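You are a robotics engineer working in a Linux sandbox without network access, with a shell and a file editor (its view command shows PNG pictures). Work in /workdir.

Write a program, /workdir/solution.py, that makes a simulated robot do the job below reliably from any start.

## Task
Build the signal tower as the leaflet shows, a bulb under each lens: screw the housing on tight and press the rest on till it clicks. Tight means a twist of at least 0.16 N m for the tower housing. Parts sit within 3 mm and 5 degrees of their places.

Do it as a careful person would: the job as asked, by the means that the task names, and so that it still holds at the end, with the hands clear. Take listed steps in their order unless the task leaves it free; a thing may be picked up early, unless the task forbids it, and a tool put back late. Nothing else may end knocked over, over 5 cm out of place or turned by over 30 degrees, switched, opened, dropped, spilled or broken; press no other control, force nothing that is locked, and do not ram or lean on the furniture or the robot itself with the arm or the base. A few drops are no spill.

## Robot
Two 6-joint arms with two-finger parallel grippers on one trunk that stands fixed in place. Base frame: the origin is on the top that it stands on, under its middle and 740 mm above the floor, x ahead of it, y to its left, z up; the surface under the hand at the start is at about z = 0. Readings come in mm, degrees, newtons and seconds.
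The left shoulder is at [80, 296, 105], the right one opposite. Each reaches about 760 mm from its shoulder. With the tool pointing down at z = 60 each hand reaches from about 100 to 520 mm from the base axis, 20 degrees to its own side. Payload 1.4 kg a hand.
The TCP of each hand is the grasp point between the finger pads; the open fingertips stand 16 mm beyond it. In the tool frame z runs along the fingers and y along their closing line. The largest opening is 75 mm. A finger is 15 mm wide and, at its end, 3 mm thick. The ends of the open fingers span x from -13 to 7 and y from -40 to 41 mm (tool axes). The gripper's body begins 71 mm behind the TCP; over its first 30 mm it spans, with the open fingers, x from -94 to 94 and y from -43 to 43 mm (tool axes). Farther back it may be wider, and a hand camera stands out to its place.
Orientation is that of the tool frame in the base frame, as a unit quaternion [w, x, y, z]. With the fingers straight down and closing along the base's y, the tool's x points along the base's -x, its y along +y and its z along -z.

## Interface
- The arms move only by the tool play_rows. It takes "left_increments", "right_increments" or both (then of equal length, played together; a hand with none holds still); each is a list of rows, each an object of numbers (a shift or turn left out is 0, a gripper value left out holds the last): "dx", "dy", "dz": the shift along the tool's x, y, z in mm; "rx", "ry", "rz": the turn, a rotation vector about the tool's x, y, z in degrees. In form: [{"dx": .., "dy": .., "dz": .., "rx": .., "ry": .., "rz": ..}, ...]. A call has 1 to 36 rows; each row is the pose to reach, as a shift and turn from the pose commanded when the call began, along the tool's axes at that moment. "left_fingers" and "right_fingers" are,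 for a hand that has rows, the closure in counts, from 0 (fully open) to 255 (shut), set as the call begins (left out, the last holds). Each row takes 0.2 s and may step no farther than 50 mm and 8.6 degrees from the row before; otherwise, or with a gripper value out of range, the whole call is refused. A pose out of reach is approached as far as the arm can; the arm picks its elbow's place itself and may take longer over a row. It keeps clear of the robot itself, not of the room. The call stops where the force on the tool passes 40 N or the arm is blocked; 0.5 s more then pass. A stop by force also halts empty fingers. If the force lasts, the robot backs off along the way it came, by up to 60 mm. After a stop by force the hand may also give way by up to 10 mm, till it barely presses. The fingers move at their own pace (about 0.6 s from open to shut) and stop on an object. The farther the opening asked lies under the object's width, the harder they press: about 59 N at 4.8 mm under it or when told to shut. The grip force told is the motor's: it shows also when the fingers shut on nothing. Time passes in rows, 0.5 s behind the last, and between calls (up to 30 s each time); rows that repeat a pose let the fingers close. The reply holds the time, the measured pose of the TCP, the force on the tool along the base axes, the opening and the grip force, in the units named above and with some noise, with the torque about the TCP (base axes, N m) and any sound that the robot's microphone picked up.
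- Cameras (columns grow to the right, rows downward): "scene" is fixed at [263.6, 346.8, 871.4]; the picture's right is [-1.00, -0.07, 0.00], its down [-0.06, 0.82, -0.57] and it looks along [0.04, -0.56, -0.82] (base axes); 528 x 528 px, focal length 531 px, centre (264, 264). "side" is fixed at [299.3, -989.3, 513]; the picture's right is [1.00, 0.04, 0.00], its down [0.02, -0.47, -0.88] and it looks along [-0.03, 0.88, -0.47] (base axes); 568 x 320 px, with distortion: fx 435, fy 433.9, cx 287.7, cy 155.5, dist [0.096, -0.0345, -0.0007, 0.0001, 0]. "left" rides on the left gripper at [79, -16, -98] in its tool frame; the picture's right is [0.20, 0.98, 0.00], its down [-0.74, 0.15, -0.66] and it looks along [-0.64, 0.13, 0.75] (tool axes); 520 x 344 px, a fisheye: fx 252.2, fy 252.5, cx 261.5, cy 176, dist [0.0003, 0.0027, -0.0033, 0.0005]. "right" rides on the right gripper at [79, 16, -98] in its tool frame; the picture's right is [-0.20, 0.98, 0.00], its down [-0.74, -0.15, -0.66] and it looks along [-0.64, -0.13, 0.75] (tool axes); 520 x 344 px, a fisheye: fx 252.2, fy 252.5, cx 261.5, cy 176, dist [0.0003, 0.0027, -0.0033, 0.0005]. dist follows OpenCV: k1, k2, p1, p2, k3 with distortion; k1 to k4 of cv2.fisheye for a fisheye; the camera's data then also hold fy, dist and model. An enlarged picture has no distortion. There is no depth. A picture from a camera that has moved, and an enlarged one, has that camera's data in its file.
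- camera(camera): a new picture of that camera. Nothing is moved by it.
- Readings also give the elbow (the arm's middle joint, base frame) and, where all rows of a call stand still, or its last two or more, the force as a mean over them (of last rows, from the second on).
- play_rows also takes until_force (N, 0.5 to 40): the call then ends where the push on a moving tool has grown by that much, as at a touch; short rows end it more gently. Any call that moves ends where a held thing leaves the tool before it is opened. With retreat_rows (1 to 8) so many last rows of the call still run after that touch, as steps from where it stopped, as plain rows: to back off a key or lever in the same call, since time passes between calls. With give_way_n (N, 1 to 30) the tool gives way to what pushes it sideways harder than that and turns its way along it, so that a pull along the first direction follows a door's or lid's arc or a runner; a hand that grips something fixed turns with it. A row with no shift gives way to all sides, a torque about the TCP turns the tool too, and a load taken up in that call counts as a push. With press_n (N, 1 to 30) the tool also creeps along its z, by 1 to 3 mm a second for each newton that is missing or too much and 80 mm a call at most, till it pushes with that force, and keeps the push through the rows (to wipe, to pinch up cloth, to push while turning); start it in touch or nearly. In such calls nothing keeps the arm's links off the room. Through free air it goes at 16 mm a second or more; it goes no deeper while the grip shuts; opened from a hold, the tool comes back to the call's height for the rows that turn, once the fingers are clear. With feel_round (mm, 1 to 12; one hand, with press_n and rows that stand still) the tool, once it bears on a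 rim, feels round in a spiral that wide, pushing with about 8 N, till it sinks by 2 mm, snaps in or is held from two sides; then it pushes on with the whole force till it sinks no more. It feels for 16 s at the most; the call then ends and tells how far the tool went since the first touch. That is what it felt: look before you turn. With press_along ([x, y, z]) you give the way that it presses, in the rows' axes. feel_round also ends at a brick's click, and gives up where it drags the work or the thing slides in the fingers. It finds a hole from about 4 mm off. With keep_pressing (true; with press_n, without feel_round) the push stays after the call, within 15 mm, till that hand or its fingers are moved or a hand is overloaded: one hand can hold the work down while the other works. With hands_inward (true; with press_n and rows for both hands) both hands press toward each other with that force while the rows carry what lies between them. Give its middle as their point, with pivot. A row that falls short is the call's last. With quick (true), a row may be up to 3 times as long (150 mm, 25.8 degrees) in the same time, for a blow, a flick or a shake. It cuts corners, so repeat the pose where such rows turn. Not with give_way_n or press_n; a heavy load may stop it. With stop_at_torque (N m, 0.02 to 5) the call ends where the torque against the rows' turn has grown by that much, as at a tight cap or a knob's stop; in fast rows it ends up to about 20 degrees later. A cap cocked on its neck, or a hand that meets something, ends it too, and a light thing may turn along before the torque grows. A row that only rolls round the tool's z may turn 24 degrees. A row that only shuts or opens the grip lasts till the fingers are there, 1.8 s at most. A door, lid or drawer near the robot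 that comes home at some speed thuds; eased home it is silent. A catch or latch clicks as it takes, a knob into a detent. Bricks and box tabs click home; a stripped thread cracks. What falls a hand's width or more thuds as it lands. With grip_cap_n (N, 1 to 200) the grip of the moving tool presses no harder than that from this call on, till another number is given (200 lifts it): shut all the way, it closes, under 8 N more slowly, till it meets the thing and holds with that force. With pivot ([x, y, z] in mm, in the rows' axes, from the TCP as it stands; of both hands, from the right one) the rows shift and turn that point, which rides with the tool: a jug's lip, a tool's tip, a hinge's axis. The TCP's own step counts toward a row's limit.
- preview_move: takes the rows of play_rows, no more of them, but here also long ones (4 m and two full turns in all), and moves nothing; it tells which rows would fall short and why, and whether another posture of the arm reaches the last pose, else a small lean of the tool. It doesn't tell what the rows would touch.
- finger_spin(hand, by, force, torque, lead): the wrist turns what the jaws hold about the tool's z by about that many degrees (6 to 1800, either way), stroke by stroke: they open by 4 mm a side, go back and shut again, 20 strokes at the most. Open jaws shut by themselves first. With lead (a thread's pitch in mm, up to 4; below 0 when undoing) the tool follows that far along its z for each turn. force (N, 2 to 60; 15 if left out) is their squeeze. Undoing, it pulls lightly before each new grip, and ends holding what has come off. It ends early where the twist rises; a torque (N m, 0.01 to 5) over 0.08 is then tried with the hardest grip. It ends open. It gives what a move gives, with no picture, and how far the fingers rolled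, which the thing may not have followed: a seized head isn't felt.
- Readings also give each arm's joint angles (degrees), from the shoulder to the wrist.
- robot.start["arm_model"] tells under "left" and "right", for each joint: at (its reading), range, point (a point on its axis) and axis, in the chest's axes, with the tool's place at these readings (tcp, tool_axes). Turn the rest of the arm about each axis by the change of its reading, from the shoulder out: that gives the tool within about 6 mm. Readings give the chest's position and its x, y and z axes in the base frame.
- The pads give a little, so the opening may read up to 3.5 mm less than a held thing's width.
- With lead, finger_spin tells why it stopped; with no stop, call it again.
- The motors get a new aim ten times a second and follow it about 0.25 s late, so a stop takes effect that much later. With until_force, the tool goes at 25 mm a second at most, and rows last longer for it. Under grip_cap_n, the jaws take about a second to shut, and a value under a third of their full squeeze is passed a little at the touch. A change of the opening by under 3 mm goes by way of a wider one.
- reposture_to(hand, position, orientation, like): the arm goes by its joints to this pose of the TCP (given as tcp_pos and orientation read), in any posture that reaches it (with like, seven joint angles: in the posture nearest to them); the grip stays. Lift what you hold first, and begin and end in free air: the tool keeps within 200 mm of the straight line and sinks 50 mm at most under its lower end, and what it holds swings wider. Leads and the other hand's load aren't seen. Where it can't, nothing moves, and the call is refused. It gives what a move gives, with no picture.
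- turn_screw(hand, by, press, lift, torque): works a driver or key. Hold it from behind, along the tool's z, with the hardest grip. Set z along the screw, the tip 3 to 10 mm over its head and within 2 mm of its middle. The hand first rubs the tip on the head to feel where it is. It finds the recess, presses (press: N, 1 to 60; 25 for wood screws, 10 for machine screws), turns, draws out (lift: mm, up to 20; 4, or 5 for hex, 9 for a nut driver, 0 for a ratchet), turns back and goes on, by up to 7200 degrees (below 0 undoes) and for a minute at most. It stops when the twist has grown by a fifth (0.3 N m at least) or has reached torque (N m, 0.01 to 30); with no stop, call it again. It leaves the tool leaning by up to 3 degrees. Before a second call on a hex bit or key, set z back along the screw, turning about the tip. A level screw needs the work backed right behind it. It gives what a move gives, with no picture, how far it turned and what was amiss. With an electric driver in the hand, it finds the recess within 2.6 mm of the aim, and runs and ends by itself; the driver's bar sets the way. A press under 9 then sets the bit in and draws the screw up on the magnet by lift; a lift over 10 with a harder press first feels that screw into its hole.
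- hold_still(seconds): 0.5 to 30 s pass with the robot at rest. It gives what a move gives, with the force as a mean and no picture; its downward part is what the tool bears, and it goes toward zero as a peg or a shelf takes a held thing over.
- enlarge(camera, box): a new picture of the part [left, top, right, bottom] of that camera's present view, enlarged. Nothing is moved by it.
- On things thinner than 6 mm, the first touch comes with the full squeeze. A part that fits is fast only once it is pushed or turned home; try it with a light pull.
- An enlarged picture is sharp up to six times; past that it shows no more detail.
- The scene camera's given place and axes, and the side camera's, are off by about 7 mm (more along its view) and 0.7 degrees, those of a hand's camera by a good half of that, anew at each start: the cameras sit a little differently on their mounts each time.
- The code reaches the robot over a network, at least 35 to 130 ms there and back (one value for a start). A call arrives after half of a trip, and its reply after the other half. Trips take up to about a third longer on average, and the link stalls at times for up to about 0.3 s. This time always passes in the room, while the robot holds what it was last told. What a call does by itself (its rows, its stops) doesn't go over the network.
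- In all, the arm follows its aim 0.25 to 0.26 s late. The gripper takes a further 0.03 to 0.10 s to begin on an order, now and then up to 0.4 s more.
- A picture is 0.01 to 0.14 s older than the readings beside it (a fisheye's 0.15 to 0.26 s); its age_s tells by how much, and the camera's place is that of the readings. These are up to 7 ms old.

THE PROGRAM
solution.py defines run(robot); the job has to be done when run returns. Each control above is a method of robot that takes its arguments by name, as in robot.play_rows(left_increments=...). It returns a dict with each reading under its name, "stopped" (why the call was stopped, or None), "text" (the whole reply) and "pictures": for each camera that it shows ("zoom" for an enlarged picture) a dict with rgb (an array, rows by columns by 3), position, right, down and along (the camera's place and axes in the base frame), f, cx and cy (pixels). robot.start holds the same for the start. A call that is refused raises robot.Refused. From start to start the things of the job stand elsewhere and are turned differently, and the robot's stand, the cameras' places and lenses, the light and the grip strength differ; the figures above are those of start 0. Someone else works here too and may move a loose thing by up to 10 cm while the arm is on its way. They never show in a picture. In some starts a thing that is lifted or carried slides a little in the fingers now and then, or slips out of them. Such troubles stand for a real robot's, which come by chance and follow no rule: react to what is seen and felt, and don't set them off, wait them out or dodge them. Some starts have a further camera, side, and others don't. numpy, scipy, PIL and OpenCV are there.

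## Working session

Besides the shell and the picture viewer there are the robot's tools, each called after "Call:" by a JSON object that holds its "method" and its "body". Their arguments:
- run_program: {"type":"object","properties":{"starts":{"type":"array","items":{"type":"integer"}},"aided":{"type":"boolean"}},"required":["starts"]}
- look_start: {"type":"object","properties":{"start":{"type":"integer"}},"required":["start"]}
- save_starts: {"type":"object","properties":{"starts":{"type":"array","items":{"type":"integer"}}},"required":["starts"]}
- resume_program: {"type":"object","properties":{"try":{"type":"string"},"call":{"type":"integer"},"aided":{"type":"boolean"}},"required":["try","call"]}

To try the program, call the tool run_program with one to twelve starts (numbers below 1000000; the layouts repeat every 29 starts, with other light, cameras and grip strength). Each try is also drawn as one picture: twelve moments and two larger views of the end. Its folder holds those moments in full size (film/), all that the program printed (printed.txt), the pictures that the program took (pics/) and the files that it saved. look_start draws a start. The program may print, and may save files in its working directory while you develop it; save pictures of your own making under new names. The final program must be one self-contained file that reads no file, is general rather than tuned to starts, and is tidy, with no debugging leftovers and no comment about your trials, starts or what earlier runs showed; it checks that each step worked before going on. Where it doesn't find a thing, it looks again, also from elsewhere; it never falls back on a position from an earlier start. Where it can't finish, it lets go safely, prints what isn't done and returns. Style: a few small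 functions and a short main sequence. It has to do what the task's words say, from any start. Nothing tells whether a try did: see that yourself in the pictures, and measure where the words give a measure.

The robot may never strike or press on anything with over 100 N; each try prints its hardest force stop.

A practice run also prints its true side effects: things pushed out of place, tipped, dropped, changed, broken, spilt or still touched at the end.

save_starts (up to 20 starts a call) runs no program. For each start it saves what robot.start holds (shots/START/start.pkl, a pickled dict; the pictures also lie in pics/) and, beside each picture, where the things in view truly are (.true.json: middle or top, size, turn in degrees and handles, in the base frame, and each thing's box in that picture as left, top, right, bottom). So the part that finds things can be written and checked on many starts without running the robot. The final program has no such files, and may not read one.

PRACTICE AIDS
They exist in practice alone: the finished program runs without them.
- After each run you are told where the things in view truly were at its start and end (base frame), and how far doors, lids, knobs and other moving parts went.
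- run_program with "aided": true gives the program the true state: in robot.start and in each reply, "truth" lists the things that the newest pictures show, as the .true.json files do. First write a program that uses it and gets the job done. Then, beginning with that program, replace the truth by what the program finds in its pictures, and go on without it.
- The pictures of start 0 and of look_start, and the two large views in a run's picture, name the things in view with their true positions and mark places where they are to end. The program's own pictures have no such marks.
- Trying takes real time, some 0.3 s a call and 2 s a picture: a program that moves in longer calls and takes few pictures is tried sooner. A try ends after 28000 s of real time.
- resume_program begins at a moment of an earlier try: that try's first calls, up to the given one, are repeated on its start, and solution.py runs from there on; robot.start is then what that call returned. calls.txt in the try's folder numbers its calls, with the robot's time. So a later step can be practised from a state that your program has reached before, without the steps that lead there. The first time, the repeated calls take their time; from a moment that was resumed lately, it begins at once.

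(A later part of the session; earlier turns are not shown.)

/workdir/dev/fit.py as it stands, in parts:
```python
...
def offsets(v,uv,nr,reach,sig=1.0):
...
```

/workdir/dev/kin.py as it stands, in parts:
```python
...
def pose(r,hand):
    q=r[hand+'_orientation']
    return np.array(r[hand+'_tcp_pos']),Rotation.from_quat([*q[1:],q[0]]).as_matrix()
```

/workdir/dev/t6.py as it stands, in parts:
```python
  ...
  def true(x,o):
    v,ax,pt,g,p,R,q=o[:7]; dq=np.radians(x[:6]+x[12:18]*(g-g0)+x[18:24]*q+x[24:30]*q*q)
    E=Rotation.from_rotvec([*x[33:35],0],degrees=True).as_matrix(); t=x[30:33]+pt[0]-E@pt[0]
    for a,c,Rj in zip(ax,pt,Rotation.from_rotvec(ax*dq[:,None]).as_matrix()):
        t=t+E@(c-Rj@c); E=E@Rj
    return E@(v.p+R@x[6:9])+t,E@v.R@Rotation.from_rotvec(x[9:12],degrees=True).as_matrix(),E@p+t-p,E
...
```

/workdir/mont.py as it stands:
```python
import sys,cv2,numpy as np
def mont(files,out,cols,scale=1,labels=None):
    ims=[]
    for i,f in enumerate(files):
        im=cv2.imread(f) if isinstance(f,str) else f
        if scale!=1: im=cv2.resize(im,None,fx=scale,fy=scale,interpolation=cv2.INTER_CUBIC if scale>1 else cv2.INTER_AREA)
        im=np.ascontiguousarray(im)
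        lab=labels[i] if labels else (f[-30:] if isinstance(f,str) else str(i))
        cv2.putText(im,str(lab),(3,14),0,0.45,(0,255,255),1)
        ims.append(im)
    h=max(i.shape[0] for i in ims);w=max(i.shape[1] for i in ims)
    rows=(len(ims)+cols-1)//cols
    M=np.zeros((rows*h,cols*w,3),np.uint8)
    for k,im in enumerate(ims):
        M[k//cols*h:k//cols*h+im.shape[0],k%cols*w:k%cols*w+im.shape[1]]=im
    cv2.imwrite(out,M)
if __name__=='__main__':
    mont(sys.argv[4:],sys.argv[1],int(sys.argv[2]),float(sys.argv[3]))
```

View /workdir/v/a.png

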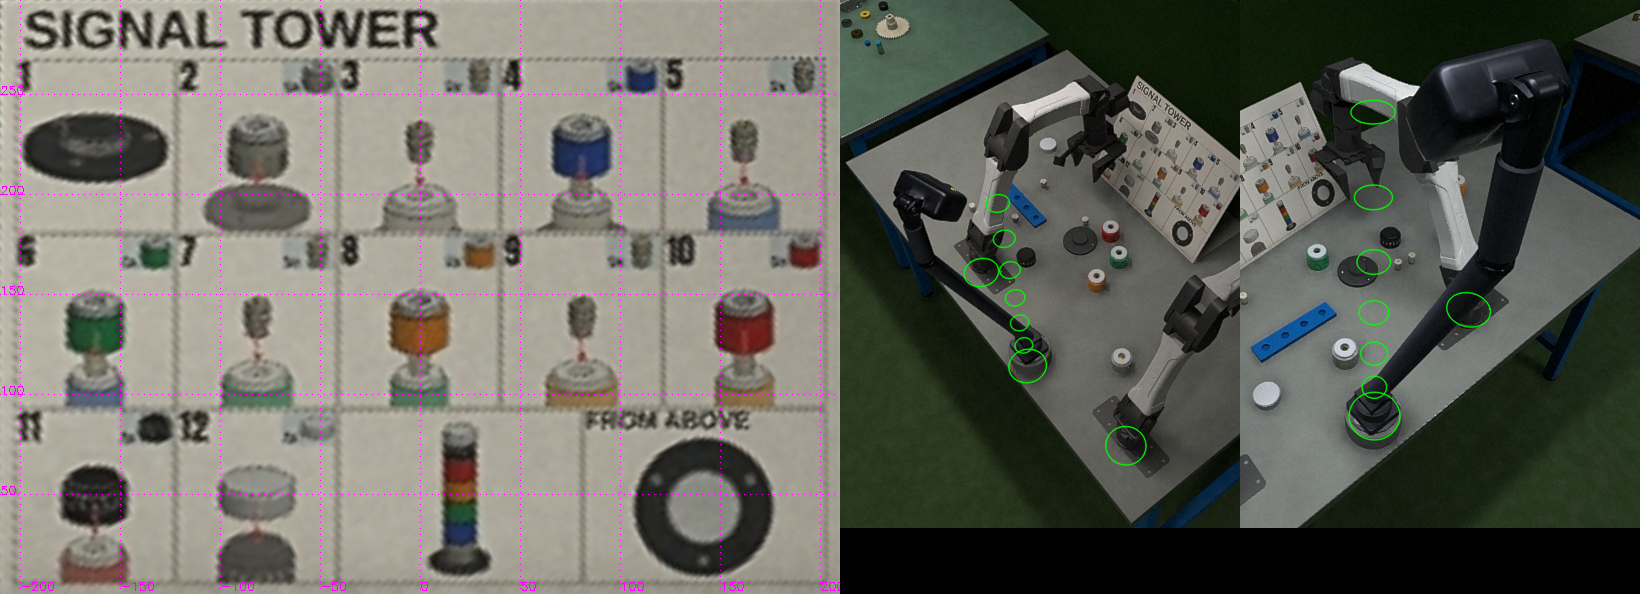

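```bash
mkdir -p /workdir/src; cd /workdir/src; cat > a_geometry.py <<'E'
"""Build the signal tower: housing, four times bulb and lens, buzzer, cap.

The parts are found by fitting their turned outlines to the pictures. The same sightings
calibrate the arms and the cameras. Lengths are in mm, in the robot's base frame.
"""
import cv2
import numpy as np
from scipy.spatial.transform import Rotation

UP = np.array([0., 0., 1.])
ORDER = ["housing", "bulb", "blue", "bulb", "green", "bulb", "orange", "bulb", "red", "buzzer", "cap"]


class Trouble(Exception):
    """A step did not work."""


# ---------------------------------------------------------------- geometry

def unit(v):
    return v / (np.linalg.norm(v, axis=-1, keepdims=True) + 1e-12)


def dot(a, b):
    return np.sum(a * b, axis=-1)


def turned(R, v):
    return (R @ v[..., None])[..., 0]


def rotation(vector):
    return Rotation.from_rotvec(vector).as_matrix()


def heading(angle):
    return np.stack([np.cos(angle), np.sin(angle), 0 * angle], -1)


def angle_between(a, b):
    return np.degrees(np.arccos(np.clip(dot(a, b), -1, 1)))


def frame_about(axis, toward):
    """Axes with z along the axis and x as near as can be to the given direction."""
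    y = unit(np.cross(axis, toward))
    return np.stack([np.cross(y, axis), y, axis + 0 * y], -1)


def grid(span, step):
    x = np.arange(-(span // step), span // step + 1) * step
    return np.stack(np.broadcast_arrays(x[None, :], x[:, None], 0.), -1)


def tool_axes(azimuth, tilt):
    """The fingers close level and point down, leaning by the tilt toward the azimuth (radians)."""
    azimuth, tilt = np.broadcast_arrays(azimuth, tilt)
    z = np.sin(tilt)[..., None] * heading(azimuth) - np.cos(tilt)[..., None] * UP
    y = np.cross(UP, heading(azimuth))
    return np.stack([np.cross(y, z), y, z], -1)


# ---------------------------------------------------------------- kinematics

SHOULDER = {"left": np.array([60., 300., 105.]), "right": np.array([60., -300., 105.])}
OFFSET, UPPER_ARM, FOREARM, WRIST_LINK, TOOL = 20., 264., 252.3, 74.1, np.array([44., 0., 166.1])
LIMITS = np.radians([[-145, -85, 14, -71, -80, -115], [145, 115, 156, 99.5, 80, 115]])
HOME = np.radians([0, 25, 59, 96, 0, 0])
MOUNT = {"left": (np.array([78.8, -16.3, -97.8]), rotation(np.radians([-34.36, -27.98, 74.71]))),
         "right": (np.array([78.5, 16.3, -98.3]), rotation(np.radians([-29.49, -36.27, 96.79])))}


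def chain(q):
    """Shoulder, elbow, wrist, wrist centre and TCP (from the first axis), and the tool's axes."""
    out = heading(q[..., 0])
    across = np.cross(UP, out)
    points = [OFFSET * out]
    for length, pitch in zip((UPPER_ARM, FOREARM, WRIST_LINK), np.moveaxis(np.cumsum(q[..., 1:4], -1), -1, 0)):
        link = np.sin(pitch)[..., None] * out + np.cos(pitch)[..., None] * UP
        points.append(points[-1] + length * link)
    z = np.cos(q[..., 4:5]) * link + np.sin(q[..., 4:5]) * across
    x = np.cross(across, link)
    x = np.cos(q[..., 5:6]) * x + np.sin(q[..., 5:6]) * np.cross(z, x)
    R = np.stack([x, np.cross(z, x), z], -1)
    return [*points, points[-1] + R @ TOOL], R


def joints(tcp, R):
    """The inverse of chain; a pose out of reach gets a straight elbow."""
    centre = tcp - R @ TOOL
    out = unit(centre * [1, 1, 0])
    across = np.cross(UP, out)
    side = dot(R[..., 2], across)
    link = unit(R[..., 2] - side[..., None] * across)
    wrist = centre - WRIST_LINK * link - OFFSET * out
    bend = np.arccos(np.clip((dot(wrist, wrist) - UPPER_ARM ** 2 - FOREARM ** 2) / (2 * UPPER_ARM * FOREARM), -1, 1))
    lean = np.arctan2(dot(wrist, out), wrist[..., 2])
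    lean = lean - np.arctan2(FOREARM * np.sin(bend), UPPER_ARM + FOREARM * np.cos(bend))
    pitch = np.arctan2(dot(link, out), link[..., 2]) % (2 * np.pi)
    x = np.cross(across, link)
    roll = np.arctan2(dot(np.cross(x, R[..., 0]), R[..., 2]), dot(x, R[..., 0]))
    return np.stack([np.arctan2(out[..., 1], out[..., 0]), lean, bend, pitch - lean - bend, np.arcsin(side), roll], -1)


# What calibration finds for each arm and camera, by its likely size: shift and turn of the camera,
# then for an arm the joints' offsets, its own shift and the sag of shoulder and wrist.
ARM_SPREAD = np.r_[[3.] * 3, [.005] * 3, np.radians([.7, .7, .7, 4, 2.5, 2.5]), [4.] * 3, .005, .02]
FIXED_SPREAD = np.r_[[6.] * 3, [.01] * 3]


def joint_error(error, q):
    sag = np.zeros(np.shape(q))
    sag[..., 1] = error[15] * np.sin(q[..., 1])
    sag[..., 3] = error[16] * np.sin(q[..., 1:4].sum(-1))
    return error[6:12] + sag


def arm_origin(hand, error):
    return SHOULDER[hand] + error[12:15] + chain(HOME)[0][-1] - chain(HOME + error[6:12])[0][-1]


def true_camera(name, error, place, axes):
    """Where a camera truly is, from the place and axes that its picture gives."""
    if name in MOUNT:
        R = axes @ MOUNT[name][1].T
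        q = joints(place - R @ MOUNT[name][0] - SHOULDER[name], R)
        points, R = chain(q + joint_error(error, q))
        place, axes = arm_origin(name, error) + points[-1] + R @ MOUNT[name][0], R @ MOUNT[name][1]
    return place + axes @ error[:3], axes @ rotation(error[3:6])

E
cat > b_vision.py <<'E'

# ---------------------------------------------------------------- pictures

class View:
    """A picture with its camera."""

    def __init__(self, name, picture):
        self.name, self.rgb, self.blurred = name, picture["rgb"], {}
        axes = np.stack([picture["right"], picture["down"], picture["along"]], 1)
        self.told = np.array(picture["position"], float), Rotation.from_matrix(axes).as_matrix()
        self.eye, self.axes = self.told
        self.focal = np.array([picture["f"], picture.get("fy", picture["f"])])
        self.middle = np.array([picture["cx"], picture["cy"]]) - .5
        self.lens, self.dist = picture.get("model"), picture.get("dist")
        self.size = np.array(self.rgb.shape[1::-1])

    def correct(self, error):
        self.eye, self.axes = true_camera(self.name, error, *self.told)
        return self

    def project(self, points):
        local = (points - self.eye) @ self.axes
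        if self.lens == "fisheye":
            r = np.hypot(local[..., 0], local[..., 1]) + 1e-9
            angle = np.minimum(np.arctan2(r, local[..., 2]), 1.6)
            xy = local[..., :2] * (angle * np.polyval([*self.dist[::-1], 1], angle ** 2) / r)[..., None]
        else:
            xy = local[..., :2] / np.maximum(local[..., 2:], 1.)
            if self.lens == "radial":
                xy = xy * np.polyval([self.dist[1], self.dist[0], 1], np.minimum(dot(xy, xy), 1))[..., None]
        return xy * self.focal + self.middle

    def inside(self, pixels):
        ok = np.all((pixels > 2) & (pixels < self.size - 3), -1)
        return ok & (np.linalg.norm(pixels - self.middle, axis=-1) < 255) if self.lens == "fisheye" else ok

    def scale(self, point):
        """Pixels for each mm at this point."""
        return self.focal[0] / np.linalg.norm(point - self.eye)

    def colours(self, pixels, blur=1.):
        """The logarithm of the colour at these pixels, so that shade cancels in differences."""
        blur = round(max(blur, .5) * 2) / 2
        if blur not in self.blurred:
            self.blurred[blur] = cv2.GaussianBlur(np.log(self.rgb.astype(np.float32) + 12), (0, 0), blur)
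        rows = np.clip(pixels, -9, 9999).reshape(-1, *pixels.shape[-2:]).astype(np.float32)
        found = [cv2.remap(self.blurred[blur], rows[i:i + 30000], None, cv2.INTER_LINEAR, None, cv2.BORDER_REPLICATE)
                 for i in range(0, len(rows), 30000)]
        return np.concatenate(found).reshape(*pixels.shape[:-1], 3)

    def contrast(self, pixels, directions, blur=1.):
        step = directions * blur
        return np.linalg.norm(self.colours(pixels + step, blur) - self.colours(pixels - step, blur), axis=-1)


# ---------------------------------------------------------------- the leaflet

LEAFLET_WIDTH, LEAFLET_LENGTH, LEAFLET_DEPTH, LEAFLET_LEAN = 420., 297., 193., np.radians(27)
INK = -1.2, -1.2, -1.2
DRAWINGS = [((80, 219), 28, (-1.7, -1.2, -.4)), ((-163, 131), 28, (-1.7, -.6, -1.)), ((0, 131), 28, (-.1, -.6, -1.5)),
            ((162, 131), 28, (-.3, -1.6, -1.5)), ((-163, 49), 29, INK), ((142, 66), 42, INK), ((142, 22), 42, INK),
            ((-162, 220), 45, INK)]     # place on the sheet, way to the blank paper beside it, colour against the paper


def leaflet_fit(view, poses):
    """How well each pose (x, y of the lower edge's middle, direction of that edge) shows the drawings."""
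    along = heading(poses[:, 2])
    slope = np.sin(LEAFLET_LEAN) * np.cross(UP, along) + np.cos(LEAFLET_LEAN) * UP
    foot = poses * [1, 1, 0]
    blur = 3 * view.scale(np.mean(foot, 0))
    total = 0
    for (u, w), beside, colour in DRAWINGS:
        pixels = view.project((foot + w * slope)[:, None] + along[:, None] * (u + beside * np.array([[0], [-1], [1]])))
        seen = view.colours(pixels, blur)
        miss = seen[:, :1] - seen[:, 1:] - colour
        miss = miss - .5 * miss.mean(-1, keepdims=True)
        total = total + np.exp(-dot(miss, miss).max(1) / .5) * view.inside(pixels[:, 0])
    return total * (dot(np.cross(along, slope), view.eye - foot) > 0)


def find_leaflet(view):
    """The leaflet's pose and how many of its drawings were seen, or about that."""
    def best(middle, spans, steps):
        ranges = [m + np.arange(-a, a + 1e-6, b) for m, a, b in zip(middle, spans, steps)]
        poses = np.stack(np.meshgrid(*ranges), -1).reshape(-1, 3)
        scores = leaflet_fit(view, poses)
        return [(scores[i], poses[i]) for i in np.argsort(-scores)[:20]]

    rough = best((480, 0, 0), (320, 500, np.pi), (12, 12, .07))
    return max((best(pose, (15, 15, .1), (3, 3, .02))[0] for _, pose in rough), key=lambda found: found[0])


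def leaflet_faces(pose):
    """The leaflet and its prop as a prism: outward normals and their offsets."""
    along = heading(pose[2])
    back = np.cross(UP, along)
    foot = pose * [1, 1, 0]
    ridge = foot + LEAFLET_LENGTH * (np.sin(LEAFLET_LEAN) * back + np.cos(LEAFLET_LEAN) * UP)
    rear = foot + LEAFLET_DEPTH * back
    faces = [(unit(np.cross(along, ridge - foot)), foot), (unit(np.cross(ridge - rear, along)), rear), (UP, ridge),
             (along, foot + along * LEAFLET_WIDTH / 2), (-along, foot - along * LEAFLET_WIDTH / 2), (-back, foot)]
    return np.array([n for n, _ in faces]), np.array([n @ p for n, p in faces])

E
cd ../dev; cat > lib.py <<'E'
import glob,sys,pickle,json,time
sys.path.insert(0,'/workdir')
from mont import mont
for f in sorted(glob.glob('/workdir/src/*.py')): exec(compile(open(f).read(),f,'exec'))
np.set_printoptions(precision=2,suppress=True,linewidth=170)
def truth(s):
    d={}
    for f in glob.glob(f'/workdir/shots/{s%29}/pics/*.true.json'):
        for t in json.load(open(f))['things']: d[(t['name'],tuple(t['centre']))]=t
    return list(d.values())
def start(s): return pickle.load(open(f'/workdir/shots/{s}/start.pkl','rb'))
def true_leaflet(s):
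    t=[t for t in truth(s) if t['name']=='leaflet'][0]; a=np.radians(t['yaw'])
    return np.r_[(np.array(t['centre'])-96.5*np.cross(UP,heading(a)))[:2],a]
E
cat > t10.py <<'E'
from lib import *
for s in [*range(36),37,38,39]:
    r=start(s); o=[]
    for c in ('scene','side'):
        t0=time.time(); sc,p=find_leaflet(View(c,r['pictures'][c])); d=p-true_leaflet(s)
        o.append('%.1f (%4.0f %4.0f %4.0f)'%(sc,d[0],d[1],(np.degrees(d[2])+180)%360-180))
    print(s,*o,end='\n' if s%2 else '   |  ')
print(time.time()-t0)
E
python3 t10.py
```

```text
0 4.6 (  -8    4   -1) 4.2 (   1    4    3)   |  1 4.5 (   8    9    0) 4.6 (   8  -15    0)
2 3.9 (  70   20   20) 3.4 ( -74 -115   45)   |  3 5.3 (   1   -2    0) 5.3 (  13  -11    0)
4 6.8 (   2   12    0) 3.8 (   8    3    1)   |  5 6.9 (  17    2   -0) 5.8 (  -1    2    1)
6 5.1 (  38   31   -1) 5.0 (  10    1    1)   |  7 7.0 (   9   19    1) 7.0 (   6    7   -0)
8 7.2 (   3    6    0) 6.6 (  21  -24    0)   |  9 6.6 (  19    5    1) 6.3 ( -23  -22    0)
10 4.9 (  26   19   -1) 4.5 (  -7   -5   -2)   |  11 3.4 (-239  -14   27) 4.4 (  -8  -23   -2)
12 5.2 ( -10   12    1) 5.0 (  29   15    1)   |  13 7.1 (  18   -9    1) 5.5 (  -6   -9   -0)
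14 7.2 (  16  -12    0) 6.6 (   7   -9   -0)   |  15 3.3 (  16  -31   -3) 3.9 (   2  -22   -5)
16 7.1 (   7   -6    0) 4.4 (  -2  -24   -0)   |  17 7.1 (   9   -2   -0) 6.9 (  12  -38   -2)
18 6.3 (  -6  -16   -2) 6.4 (  -3  -19   -0)   |  19 7.1 (  16   -4   -1) 5.3 (  -2    5    0)
20 4.6 (   1   -5   -1) 3.0 (-311  184 -110)   |  21 6.5 (  -3  -41   -1) 3.2 (   0    1   -1)
22 3.4 ( 115  115   34) 6.3 (  -5    1   -0)   |  23 6.0 (  16   -8   -0) 5.8 (  -5  -20   -0)
24 7.0 (  11   -1    0) 6.1 (  -4   -7    1)   |  25 6.7 (  18   -7   -1) 6.3 (  15  -13   -0)
26 7.1 (  16   -7    1) 6.1 (  13   -7   -0)   |  27 7.1 (   5  -15   -1) 3.5 (-232  -30   15)
28 6.1 (  15  -11    1) 3.1 (-246  319 -130)   |  29 4.9 ( -14   25   -3) 4.0 (  10   19   -3)
30 5.7 (  -7  -15    0) 5.2 (   5  -27   -2)   |  31 3.4 (   7  -46   17) 4.6 ( -32   41    2)
32 4.4 ( -11  -14   -2) 4.2 (  13  -20    1)   |  33 7.0 (   8   -9   -1) 6.6 (  -1    3    1)
34 7.0 ( -13   23   -0) 5.6 (  35   29   -2)   |  35 3.2 (-142 -113    9) 4.7 (   8  -11   -1)
37 6.7 (  12   -3   -0) 6.0 (  12  -57   -1)
38 7.1 (  -8  -16   -1) 6.5 ( -20  -16   -1)   |  39 3.7 (   2    1    2) 4.6 (   2    4    1)
2.221984624862671
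```

```bash
cd /workdir/src; python3 - <<'E'
s=open('b_vision.py').read()
a=s.index('INK = '); b=s.index('def leaflet_faces')
s=s[:a]+'''BLUE, GREEN, ORANGE, RED, INK = np.array([[-17, -12, -4], [-17, -6, -10], [-1, -6, -15], [-3, -16, -15], [-12] * 3]) / 10
# Place on the sheet, way to the blank paper on either side, and colour against that paper.
DRAWINGS = [(80, 219, 28, BLUE), (-163, 131, 28, GREEN), (0, 131, 28, ORANGE), (162, 131, 28, RED), (20, 61, 24, RED),
            (20, 40, 24, GREEN), (20, 17, 28, INK), (-163, 49, 29, INK), (142, 68, 38, INK), (142, 20, 38, INK),
            (-162, 215, 45, INK), (-81, 219, 28, INK / 2), (-81, 15, 30, INK * .7), (162, 186, 29, BLUE * .3),
            (-81, 99, 29, GREEN * .3), (81, 99, 29, ORANGE * .3), (162, 99, 27, ORANGE * .3), (-163, 12, 29, RED * .35)]


def leaflet_fit(view, poses):
    """How many drawings show at each pose (x, y of the lower edge's middle, direction of that edge)."""
    along = heading(poses[:, 2])
    slope = np.sin(LEAFLET_LEAN) * np.cross(UP, along) + np.cos(LEAFLET_LEAN) * UP
    foot = poses * [1, 1, 0]
    total = 0
    for u, w, beside, colour in DRAWINGS:
        pixels = view.project((foot + w * slope)[:, None] + along[:, None] * (u + beside * np.array([[0], [-1], [1]])))
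        seen = view.colours(pixels, 1.5)
        miss = seen[:, :1] - seen[:, 1:] - colour
        miss -= .4 * miss.mean(-1, keepdims=True)
        total += np.maximum(1 - np.sqrt(dot(miss, miss).max(1) / (colour @ colour)) * 2, 0) * view.inside(pixels[:, 0])
    return total * (dot(np.cross(along, slope), view.eye - foot) > 0)


def best_poses(views, middle, spans, steps, count):
    ranges = [m + np.arange(-a, a + 1e-6, b) for m, a, b in zip(middle, spans, steps)]
    poses = np.stack(np.meshgrid(*ranges), -1).reshape(-1, 3)
    scores = sum(leaflet_fit(view, poses) for view in views)
    return [(scores[i], poses[i]) for i in np.argsort(-scores)[:count]]


def find_leaflet(view):
    """The number of drawings seen, and the leaflet's pose."""
    rough = best_poses([view], (480, 0, 0), (300, 480, np.pi), (10, 10, .08), 30)
    return max((best_poses([view], pose, (12, 12, .08), (3, 3, .02), 1)[0] for _, pose in rough), key=lambda b: b[0])


'''+s[b:]
open('b_vision.py','w').write(s)
E
cd ../dev; sed -i "s/for s in \[\*range(36),37,38,39\]/for s in [0,1,2,3,6,10,11,12,14,15,20,21,22,27,28,29,31,32,35,39]/; s/end='\\\\n' if s%2 else '   |  '/end='\\\\n'/" t10.py; python3 t10.py
```

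```text
0 6.0 (  -8    4   -1) 5.1 (   1   13    1)
1 7.4 (   8   12    0) 2.5 (-341   33   97)
2 3.7 (   5   25    1) 3.0 (-149   78  132)
3 7.7 (   2   -1    0) 5.7 (  18   -8    1)
6 7.8 (  38   28   -1) 5.7 (  14   -4    1)
10 7.9 (  23   18   -1) 7.0 ( -14    1   -1)
11 4.3 (  29    2   -1) 6.4 (  -6  -36   -0)
12 9.7 ( -10   14    1) 6.8 (  31   16    1)
14 12.2 (  16  -12    0) 9.6 (   5  -10    0)
15 7.3 (   6  -32   -1) 5.7 (  -8  -22   -1)
20 8.1 (  -4   -7    1) 2.2 ( -54  188  -71)
21 10.8 (  -7  -40   -0) 2.8 ( 133   83  180)
22 3.5 ( 113  112   34) 7.5 (  -7   -3   -0)
27 11.6 (   4  -14    1) 5.6 (  21  -15   -1)
28 10.8 (  17   -9    1) 2.7 (-169  508  -96)
29 8.5 ( -15   19   -0) 6.3 (   1   11    1)
31 3.7 (   7    5   -2) 1.9 (  72  -40  -16)
32 6.6 ( -11  -22    0) 7.3 (   9  -19    2)
35 4.2 (  26   31   -3) 7.3 (   8  -12   -1)
39 4.9 (   1    6    1) 6.5 (   5   -6    1)
6.051913261413574
```

```bash
cd /workdir/src; sed -i 's/^from scipy.spatial.transform import Rotation/from scipy.sparse.csgraph import shortest_path\nfrom scipy.spatial.transform import Rotation/' a_geometry.py; cat > d_arm.py <<'E'

# ---------------------------------------------------------------- moving an arm

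FULL_OPENING = 75.
FINGER = np.array([[-3, 2, 12, 4], [-4, 4, 1, 7], [-18, 3, 0, 4], [-3, 8, -18, 9], [-30, 4, -18, 8], [-5, 17, -42, 14],
                   [-40, 14, -44, 15], [-80, 14, -52, 15]])     # balls: x, y beyond the pad, z, radius
BODY = np.array([[-20, 20, -80, 28], [-20, -20, -80, 28], [-70, 20, -80, 28], [-70, -20, -80, 28], [-44, 0, -120, 36],
                 [40, 0, -112, 16], [-44, 0, -166, 42]])
STAND = [(-8, 0, 50, 55), (-10, 0, 40, 110), (-35, 0, 35, 260), (-90, 0, 50, 800)]      # posts: x, y, radius, height


class Arm:
    """One arm, moved in true poses: its calibration stands between them and its readings."""

    def __init__(self, cell, hand):
        self.cell, self.hand = cell, hand
        self.held = None        # foot and axis in the tool's frame are the held part's own

    @property
    def error(self):
        return self.cell.errors[self.hand]

    def reading(self, name):
        return self.cell.reply[f"{self.hand}_{name}"]

    def read_pose(self):
        return np.array(self.reading("tcp_pos")), Rotation.from_quat(np.roll(self.reading("orientation"), -1)).as_matrix()

    def q(self):
        tcp, R = self.read_pose()
        q = joints(tcp - SHOULDER[self.hand], R)
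        return q + joint_error(self.error, q)

    def pose(self, q=None):
        points, R = chain(self.q() if q is None else q)
        return points[-1] + arm_origin(self.hand, self.error), R

    def solve(self, tcp, R):
        return joints(tcp - arm_origin(self.hand, self.error), R)

    def allows(self, q):
        both = np.stack([q, q - joint_error(self.error, q)])
        return np.all((both > LIMITS[0]) & (both < LIMITS[1]), axis=(0, -1))

    def balls(self, q, opening):
        """Fingers, hand and links as balls: their middles and radii."""
        (shoulder, elbow, wrist, centre, tcp), R = chain(q)
        finger = FINGER + [0, opening / 2, 0, 0]
        local = [finger, finger * [1, -1, 1, 1], [[*(MOUNT[self.hand][0] + [6, 0, -7]), 20]], BODY]
        if self.held:
            local.insert(0, self.held.balls())
        local = np.vstack(local)
        motor = centre + 55 * unit(np.cross(centre - wrist, np.cross(UP, shoulder)))
        links = [motor, wrist, elbow] + [a + t * (b - a) for a, b in ((wrist, elbow), (elbow, shoulder))
                                         for t in (.16, .32, .48, .64, .8)]
        middles = np.concatenate([tcp[..., None, :] + local[:, :3] @ np.swapaxes(R, -1, -2), np.stack(links, -2)], -2)
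        return middles + arm_origin(self.hand, self.error), np.r_[local[:, 3], 38, 44, 52, [36] * 10]

    def clearance(self, q, opening, posts):
        """The least distance from the arm and its load to anything else, for each posture."""
        middles, radii = self.balls(q, opening)
        posts = np.array([*posts, *STAND, (*SHOULDER[self.hand][:2], 46, 140)])
        beside = np.linalg.norm(middles[..., None, :2] - posts[:, :2], axis=-1) - posts[:, 2]
        above = middles[..., None, 2] - posts[:, 3]
        gaps = np.where((beside > 0) & (above > 0), np.hypot(beside, above), np.maximum(beside, above))
        gaps[..., -5:, -1] = np.inf
        gap = np.minimum(gaps.min(-1), middles[..., 2] + np.where(radii < 10, 15, 0))
        if self.cell.leaflet is not None:
            normals, offsets = leaflet_faces(self.cell.leaflet)
            gap = np.minimum(gap, (middles @ normals.T - offsets).max(-1) - 8)
        other = next(arm for arm in self.cell.arms if arm is not self)
        others, sizes = other.balls(other.q(), FULL_OPENING)
        others, sizes = np.vstack([others[sizes > 14], SHOULDER[other.hand] - [0, 0, 35]]), np.r_[sizes[sizes > 14], 65]
        squares = dot(middles, middles)[..., None] - 2 * middles @ others.T + dot(others, others)
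        gap = np.minimum(gap, (np.sqrt(np.abs(squares)) - sizes).min(-1) - 15)
        return (gap - radii).min(-1)

    def posture(self, pan, radius, height, tilt, turn=0.):
        """Joints for a TCP given about the arm's first axis (angles in radians)."""
        pan, radius, height = np.broadcast_arrays(pan, radius, height)
        tcp = radius[..., None] * heading(pan) + (height - SHOULDER[self.hand][2])[..., None] * UP
        return joints(tcp, tool_axes(pan + turn, tilt))

    def route(self, goal):
        """Postures that lead to the goal well clear of everything."""
        start, opening, posts = self.q(), self.reading("opening"), self.cell.posts()
        nodes = [start, goal]
        for q in (start, goal):
            tcp, R = self.pose(q)
            nodes += [self.solve(tcp + rise * UP, R) for rise in (35, 80)]
            nodes += [self.posture(q[0], *rest) for rest in ((190, 120, .2), (190, 240, .5), (300, 150, .4),
                                                             (330, 290, .6), (470, 170, .6), (400, 400, 1.1))]
        nodes = np.array([q for i, q in enumerate(nodes) if i < 2 or self.allows(q)])
        costs = np.zeros((len(nodes), len(nodes)))
        least = min(5, self.clearance(nodes[:2], opening, posts).min() - 2)
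        for i, j in zip(*np.triu_indices(len(nodes), 1)):
            length = np.linalg.norm((nodes[i] - nodes[j]) * [400, 400, 300, 200, 150, 80])
            gaps = self.clearance(np.linspace(nodes[i], nodes[j], int(length / 20) + 3), opening, posts)
            if gaps.min() > least:
                costs[i, j] = 20 + length * (1 + np.mean(np.maximum(45 - gaps, 0) ** 2) / 30)
        before = shortest_path(costs, directed=False, indices=1, return_predecessors=True)[1]
        if before[0] < 0:
            raise Trouble(f"the {self.hand} arm has no clear way")
        path = [0]
        while path[-1] != 1:
            path.append(before[path[-1]])
        return nodes[path]

    def rows(self, postures):
        """The rows that lead through these true postures."""
        here, axes = self.read_pose()
        points, R = chain(postures - joint_error(self.error, postures))
        shifts = (points[-1] + SHOULDER[self.hand] - here) @ axes
        turns = Rotation.from_matrix(axes.T @ R).as_rotvec(degrees=True)
        return [dict(zip(("dx", "dy", "dz", "rx", "ry", "rz"), row)) for row in np.c_[shifts, turns].tolist()]

    def play(self, rows, opening=None, **options):
        options[f"{self.hand}_increments"] = rows
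        if opening is not None:
            options[f"{self.hand}_fingers"] = int(round(255 * (1 - opening / FULL_OPENING)))
        self.cell.reply = self.cell.robot.play_rows(**options)
        return self.cell.reply["stopped"]

    def follow(self, postures, step=35, **options):
        """Pass through the postures in rows of at most this step; a stop on the way is trouble."""
        fine = np.vstack([np.linspace(a, b, 200) for a, b in zip(postures, postures[1:])])
        tcp, R = self.pose(fine)
        turns = np.degrees(Rotation.from_matrix(R[1:] @ np.swapaxes(R[:-1], 1, 2)).magnitude())
        way = np.r_[0, np.cumsum(np.maximum(np.linalg.norm(np.diff(tcp, axis=0), axis=1) / step, turns / 6) + 1e-9)]
        marks = np.linspace(0, way[-1], int(way[-1]) + 2)[1:]
        marks = np.stack([np.interp(marks, way, column) for column in fine.T], 1)
        for piece in np.array_split(marks, len(marks) // 34 + 1):
            stopped = self.play(self.rows(np.vstack([piece, piece[-1], piece[-1]])), **options)
            if stopped:
                raise Trouble(f"the {self.hand} arm was stopped: {stopped}")

    def travel(self, goal):
        self.follow(self.route(goal))

    def move(self, tcp, R, within=2., step=20):
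        """Go straight to a pose nearby, and take up what the joints' friction leaves over."""
        for _ in range(4):
            here, axes = self.pose()
            turn = Rotation.from_matrix(R @ axes.T).as_rotvec()
            if np.linalg.norm(tcp - here) < within and np.linalg.norm(turn) < np.radians(within):
                return
            share = np.linspace(0, 1, 6)[:, None]
            self.follow(self.solve(here + share * (tcp - here), rotation(share * turn) @ axes), step)

E
cd ..; cat > dev/logwrap.py <<'E'
import pickle,time,traceback,sys
class Log:
    def __init__(s,robot):
        s.robot=robot; s.start=robot.start; s.Refused=robot.Refused; s.log=[('start',{},robot.start)]
    def __getattr__(s,n):
        def f(**k):
            try: r=getattr(s.robot,n)(**k)
            except s.robot.Refused as e:
                s.log.append((n,k,str(e))); raise
            s.log.append((n,k,r)); return r
        return f
    def save(s): pickle.dump(s.log,open('log.pkl','wb'))
E
cat > solution.py <<'E'
import sys,glob; sys.path.insert(0,'/workdir/dev')
for f in sorted(glob.glob('/workdir/src/*.py')): exec(compile(open(f).read(),f,'exec'))
from logwrap import Log
class Cell:
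    def __init__(s,robot):
        s.robot=robot; s.reply=robot.start; s.errors={h:0*ARM_SPREAD for h in SHOULDER}; s.arms=[Arm(s,h) for h in SHOULDER]
        t=[t for t in robot.start['truth'] if t['name']=='leaflet'][0]; a=np.radians(t['yaw'])
        s.leaflet=np.r_[(np.array(t['centre'])-96.5*np.cross(UP,heading(a)))[:2],a]
    def posts(s): return []
def tiles(robot):
    v=View('scene',robot.start['pictures']['scene'])
    px=v.project(grid(600,50)+[400,0,0]); P=(grid(600,50)+[400,0,0])
    px=px[(P[...,0]>-1)&(P[...,0]<800)]
    lo,hi=np.maximum(px.min(0),0),np.minimum(px.max(0),v.size)
    side=min(300*v.scale(np.array([350,0,0]))*1.15,264)
    n=np.ceil((hi-lo-side)/(side*.82)).astype(int)+1
    for x in np.linspace(lo[0],hi[0]-side,n[0]):
        for y in np.linspace(lo[1],hi[1]-side,n[1]):
            robot.enlarge(camera='scene',box=[float(x),float(y),float(x+side),float(y+side)])
def run(robot):
    robot=Log(robot); c=Cell(robot)
    try:
        for a in c.arms:
            a.travel(a.posture(a.q()[0],190,150,0.))
        robot.camera(camera='scene')
        tiles(robot)
        for a in c.arms:
            s=1 if a.hand=='right' else -1
            for pan in (85,45,5,-35,-75):
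                q=a.posture(np.radians(pan*s),190,150,0.)
                if a.clearance(q,75,[])<20: print('skip',a.hand,pan); continue
                try: a.travel(q)
                except Trouble as e: print(e,pan)
                robot.camera(camera=a.hand)
                extra=[l for l in c.reply['text'].split('\n') if not l.startswith(('left_','right_','chest','t:','left joints allow','right joints allow'))]
                if extra: print(pan,extra)
    finally: robot.save()
E
```

```text
(no output)
```

Call:
{"method": "run_program", "body": {"starts": [1,6,9,22,11,32], "aided": true}}

```text
start 1: the program ran to its end; ended at 38 s after 29 calls; force stops 0; side effects: none; picture: runs/009_start1/film.png
truly, at the start (base frame, mm): tower housing middle [107.0, -19.0, 21.0], turned -80.0 degrees; led bulb middle [241.0, 186.0, 13.0], turned 27.0 degrees; lens middle [205.0, -53.0, 21.0], turned -157.0 degrees; led bulb middle [438.0, 258.0, 13.0], turned 120.0 degrees; lens middle [322.0, 384.0, 21.0], turned 173.0 degrees; led bulb middle [242.0, 277.0, 13.0], turned 125.0 degrees; lens middle [317.0, 111.0, 21.0], turned -17.0 degrees; led bulb middle [382.0, 297.0, 13.0], turned 77.0 degrees; lens middle [525.0, 592.0, 21.0], turned 68.0 degrees; buzzer middle [152.0, 102.0, 16.0], turned -171.0 degrees; tower cap middle [539.0, 300.0, 10.0], turned 70.0 degrees; leaflet middle [588.0, 69.0, 133.0], turned -125.0 degrees
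truly, at the end (base frame, mm): tower housing middle [107.0, -19.0, 21.0], turned -80.0 degrees; led bulb middle [241.0, 186.0, 13.0], turned 27.0 degrees; lens middle [205.0, -53.0, 21.0], turned -157.0 degrees; led bulb middle [438.0, 258.0, 13.0], turned 120.0 degrees; lens middle [322.0, 384.0, 21.0], turned 173.0 degrees; led bulb middle [242.0, 277.0, 13.0], turned 125.0 degrees; lens middle [317.0, 111.0, 21.0], turned -17.0 degrees; led bulb middle [382.0, 297.0, 13.0], turned 77.0 degrees; lens middle [525.0, 592.0, 21.0], turned 68.0 degrees; buzzer middle [152.0, 102.0, 16.0], turned -171.0 degrees; tower cap middle [539.0, 300.0, 10.0], turned 70.0 degrees

start 6: the program ran to its end; ended at 36 s after 43 calls; force stops 0; side effects: none; picture: runs/009_start6/film.png
truly, at the start (base frame, mm): tower housing middle [157.0, -150.0, 21.0], turned -45.0 degrees; led bulb middle [203.0, 362.0, 13.0], turned 99.0 degrees; lens middle [445.0, -137.0, 21.0], turned -104.0 degrees; led bulb middle [335.0, 416.0, 13.0], turned 118.0 degrees; lens middle [340.0, 85.0, 21.0], turned 3.0 degrees; led bulb middle [346.0, 237.0, 13.0], turned -111.0 degrees; lens middle [250.0, 65.0, 21.0], turned -10.0 degrees; led bulb middle [133.0, 467.0, 13.0], turned 50.0 degrees; lens middle [375.0, 164.0, 21.0], turned -165.0 degrees; buzzer middle [153.0, 239.0, 16.0], turned 175.0 degrees; tower cap middle [433.0, 530.0, 10.0], turned -5.0 degrees; leaflet middle [579.0, 168.0, 133.0], turned -90.0 degrees
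truly, at the end (base frame, mm): tower housing middle [157.0, -150.0, 21.0], turned -45.0 degrees; led bulb middle [203.0, 362.0, 13.0], turned 99.0 degrees; lens middle [445.0, -137.0, 21.0], turned -104.0 degrees; led bulb middle [335.0, 416.0, 13.0], turned 118.0 degrees; lens middle [340.0, 85.0, 21.0], turned 3.0 degrees; led bulb middle [346.0, 237.0, 13.0], turned -111.0 degrees; lens middle [250.0, 65.0, 21.0], turned -10.0 degrees; led bulb middle [133.0, 467.0, 13.0], turned 50.0 degrees; lens middle [375.0, 164.0, 21.0], turned -165.0 degrees; buzzer middle [153.0, 239.0, 16.0], turned 175.0 degrees; tower cap middle [433.0, 530.0, 10.0], turned -5.0 degrees

start 9: the program ran to its end; ended at 38 s after 31 calls; force stops 2, the hardest at 60 N; side effects: none; picture: runs/009_start9/film.png
truly, at the start (base frame, mm): tower housing middle [52.0, 111.0, 21.0], turned 124.0 degrees; led bulb middle [326.0, 230.0, 13.0], turned 120.0 degrees; lens middle [31.0, -112.0, 21.0], turned -130.0 degrees; led bulb middle [743.0, 165.0, 13.0], turned -167.0 degrees; lens middle [142.0, 18.0, 21.0], turned -130.0 degrees; led bulb middle [698.0, 44.0, 13.0], turned 56.0 degrees; lens middle [240.0, 267.0, 21.0], turned -50.0 degrees; led bulb middle [169.0, 97.0, 13.0], turned 174.0 degrees; lens middle [419.0, 163.0, 21.0], turned 26.0 degrees; buzzer middle [275.0, 141.0, 16.0], turned 102.0 degrees; tower cap middle [768.0, -19.0, 10.0], turned -69.0 degrees; leaflet middle [438.0, -184.0, 133.0], turned 178.0 degrees
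truly, at the end (base frame, mm): tower housing middle [52.0, 111.0, 21.0], turned 124.0 degrees; led bulb middle [326.0, 230.0, 13.0], turned 120.0 degrees; lens middle [31.0, -112.0, 21.0], turned -130.0 degrees; led bulb middle [743.0, 165.0, 13.0], turned -167.0 degrees; lens middle [142.0, 18.0, 21.0], turned -130.0 degrees; led bulb middle [698.0, 44.0, 13.0], turned 56.0 degrees; lens middle [240.0, 267.0, 21.0], turned -50.0 degrees; led bulb middle [169.0, 97.0, 13.0], turned 174.0 degrees; lens middle [419.0, 163.0, 21.0], turned 26.0 degrees; buzzer middle [275.0, 141.0, 16.0], turned 102.0 degrees; tower cap middle [768.0, -19.0, 10.0], turned -69.0 degrees; leaflet middle [438.0, -184.0, 133.0], turned 178.0 degrees
the right arm was stopped: stopped in row 29 (right hand): the arm was blocked; the commanded pose is now the measured one 85
85 ['the right forearm leant on something, up to 15 N', 'stops so far: 1', 'stopped in row 29 (right hand): the arm was blocked; the commanded pose is now the measured one']
skip right 45
skip right 5
the right arm was stopped: stopped in row 21 (right hand): the force on the tool passed its limit at 59 N (the readings are from after the stop); the commanded pose is now the measured one -35
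-35 ['stops so far: 2, the hardest at 59 N', 'stopped in row 21 (right hand): the force on the tool passed its limit at 59 N (the readings are from after the stop); the commanded pose is now the measured one']
the right arm was stopped: stopped in row 4 (right hand): the force on the tool passed its limit at 60 N (the readings are from after the stop); the commanded pose is now the measured one -75
-75 ['stops so far: 3, the hardest at 60 N', 'stopped in row 4 (right hand): the force on the tool passed its limit at 60 N (the readings are from after the stop); the commanded pose is now the measured one']

start 22: the program ran to its end; ended at 36 s after 35 calls; force stops 0; side effects: none; picture: runs/009_start22/film.png
truly, at the start (base frame, mm): tower housing middle [349.0, 83.0, 21.0], turned -127.0 degrees; led bulb middle [403.0, 405.0, 13.0], turned 169.0 degrees; lens middle [177.0, -64.0, 21.0], turned 27.0 degrees; led bulb middle [510.0, 299.0, 13.0], turned -127.0 degrees; lens middle [657.0, 390.0, 21.0], turned -7.0 degrees; led bulb middle [511.0, 212.0, 13.0], turned -124.0 degrees; lens middle [250.0, 184.0, 21.0], turned 79.0 degrees; led bulb middle [514.0, 360.0, 13.0], turned -170.0 degrees; lens middle [441.0, 121.0, 21.0], turned -131.0 degrees; buzzer middle [234.0, 346.0, 16.0], turned 24.0 degrees; tower cap middle [425.0, 494.0, 10.0], turned 133.0 degrees; leaflet middle [605.0, 58.0, 133.0], turned -135.0 degrees
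truly, at the end (base frame, mm): tower housing middle [349.0, 83.0, 21.0], turned -127.0 degrees; led bulb middle [403.0, 405.0, 13.0], turned 169.0 degrees; lens middle [177.0, -64.0, 21.0], turned 27.0 degrees; led bulb middle [510.0, 299.0, 13.0], turned -127.0 degrees; lens middle [657.0, 390.0, 21.0], turned -7.0 degrees; led bulb middle [511.0, 212.0, 13.0], turned -124.0 degrees; lens middle [250.0, 184.0, 21.0], turned 79.0 degrees; led bulb middle [514.0, 360.0, 13.0], turned -170.0 degrees; lens middle [441.0, 121.0, 21.0], turned -131.0 degrees; buzzer middle [234.0, 346.0, 16.0], turned 24.0 degrees; tower cap middle [425.0, 494.0, 10.0], turned 133.0 degrees

start 11: the program ran to its end; ended at 38 s after 35 calls; force stops 0; side effects: none; picture: runs/009_start11/film.png
truly, at the start (base frame, mm): tower housing middle [88.0, 56.0, 21.0], turned 60.0 degrees; led bulb middle [501.0, 296.0, 13.0], turned -39.0 degrees; lens middle [252.0, 130.0, 21.0], turned -124.0 degrees; led bulb middle [570.0, 270.0, 13.0], turned 99.0 degrees; lens middle [326.0, 282.0, 21.0], turned -30.0 degrees; led bulb middle [362.0, 107.0, 13.0], turned 109.0 degrees; lens middle [442.0, 259.0, 21.0], turned -159.0 degrees; led bulb middle [286.0, 392.0, 13.0], turned -5.0 degrees; lens middle [590.0, 556.0, 21.0], turned -79.0 degrees; buzzer middle [234.0, 230.0, 16.0], turned -14.0 degrees; tower cap middle [343.0, 479.0, 10.0], turned -167.0 degrees; leaflet middle [546.0, 62.0, 133.0], turned -134.0 degrees
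truly, at the end (base frame, mm): tower housing middle [88.0, 56.0, 21.0], turned 60.0 degrees; led bulb middle [501.0, 296.0, 13.0], turned -39.0 degrees; lens middle [252.0, 130.0, 21.0], turned -124.0 degrees; led bulb middle [570.0, 270.0, 13.0], turned 99.0 degrees; lens middle [326.0, 282.0, 21.0], turned -30.0 degrees; led bulb middle [362.0, 107.0, 13.0], turned 109.0 degrees; lens middle [442.0, 259.0, 21.0], turned -159.0 degrees; led bulb middle [286.0, 392.0, 13.0], turned -5.0 degrees; lens middle [590.0, 556.0, 21.0], turned -79.0 degrees; buzzer middle [234.0, 230.0, 16.0], turned -14.0 degrees; tower cap middle [343.0, 479.0, 10.0], turned -167.0 degrees

start 32: the program ran to its end; ended at 34 s after 35 calls; force stops 0; side effects: none; picture: runs/009_start32/film.png
truly, at the start (base frame, mm): tower housing middle [216.0, -110.0, 21.0], turned -135.0 degrees; led bulb middle [474.0, 225.0, 13.0], turned 151.0 degrees; lens middle [406.0, 139.0, 21.0], turned 32.0 degrees; led bulb middle [289.0, 263.0, 13.0], turned -171.0 degrees; lens middle [262.0, 338.0, 21.0], turned 11.0 degrees; led bulb middle [592.0, 231.0, 13.0], turned 53.0 degrees; lens middle [246.0, 183.0, 21.0], turned 139.0 degrees; led bulb middle [338.0, 317.0, 13.0], turned -150.0 degrees; lens middle [611.0, 466.0, 21.0], turned -111.0 degrees; buzzer middle [93.0, 42.0, 16.0], turned 90.0 degrees; tower cap middle [518.0, 271.0, 10.0], turned -58.0 degrees; leaflet middle [576.0, 10.0, 133.0], turned -132.0 degrees
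truly, at the end (base frame, mm): tower housing middle [216.0, -110.0, 21.0], turned -135.0 degrees; led bulb middle [474.0, 225.0, 13.0], turned 151.0 degrees; lens middle [406.0, 139.0, 21.0], turned 32.0 degrees; led bulb middle [289.0, 263.0, 13.0], turned -171.0 degrees; lens middle [262.0, 338.0, 21.0], turned 11.0 degrees; led bulb middle [592.0, 231.0, 13.0], turned 53.0 degrees; lens middle [246.0, 183.0, 21.0], turned 139.0 degrees; led bulb middle [338.0, 317.0, 13.0], turned -150.0 degrees; lens middle [611.0, 466.0, 21.0], turned -111.0 degrees; buzzer middle [93.0, 42.0, 16.0], turned 90.0 degrees; tower cap middle [518.0, 271.0, 10.0], turned -58.0 degrees
```

```bash
cd /workdir/dev; python3 -c "
import pickle,numpy as np
L=pickle.load(open('../runs/009_start9/log.pkl','rb'))
for n,k,r in L:
    if n=='play_rows' and 'right_increments' in k: print(len(k['right_increments']),r['t'],r['right_tcp_pos'],r['right_joint angles'],r['right_force'],r['stopped'])
"; ls ../runs/009_start9/film; cd ..; python3 mont.py v/a.png 3 0.8 runs/009_start9/film/{06,07,08,09,10,11}*
```

```text
23 7.7 [253.4, -300.8, 150.2] [-0.1, -7.6, 0.0, 105.9, 81.5, 90.1, -0.2] [1.2, 0.5, 0.4] None
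34 30.6 [86.2, -99.9, 245.6] [82.5, -25.6, 0.0, 97.5, 78.2, 90.2, 0.7] [-0.3, -0.5, -0.4] stopped in row 29 (right hand): the arm was blocked; the commanded pose is now the measured one
35 35.7 [404.4, -369.4, 371.2] [-18.3, -1.6, 0.0, 59.9, 69.3, 73.5, -6.4] [-1.9, 4.9, 0.7] stopped in row 21 (right hand): the force on the tool passed its limit at 59 N (the readings are from after the stop); the commanded pose is now the measured one
17 37.4 [409.0, -370.6, 372.3] [-23.4, -3.9, 0.0, 66.1, 63.1, 60.0, -13.4] [3.4, 5.2, 1.6] stopped in row 4 (right hand): the force on the tool passed its limit at 60 N (the readings are from after the stop); the commanded pose is now the measured one
00_0s.png
01_8s.png
02_8s.png
03_8s.png
04_13s.png
05_19s.png
06_19s.png
07_24s.png
08_31s.png
09_36s.png
10_36s.png
11_38s.png
```

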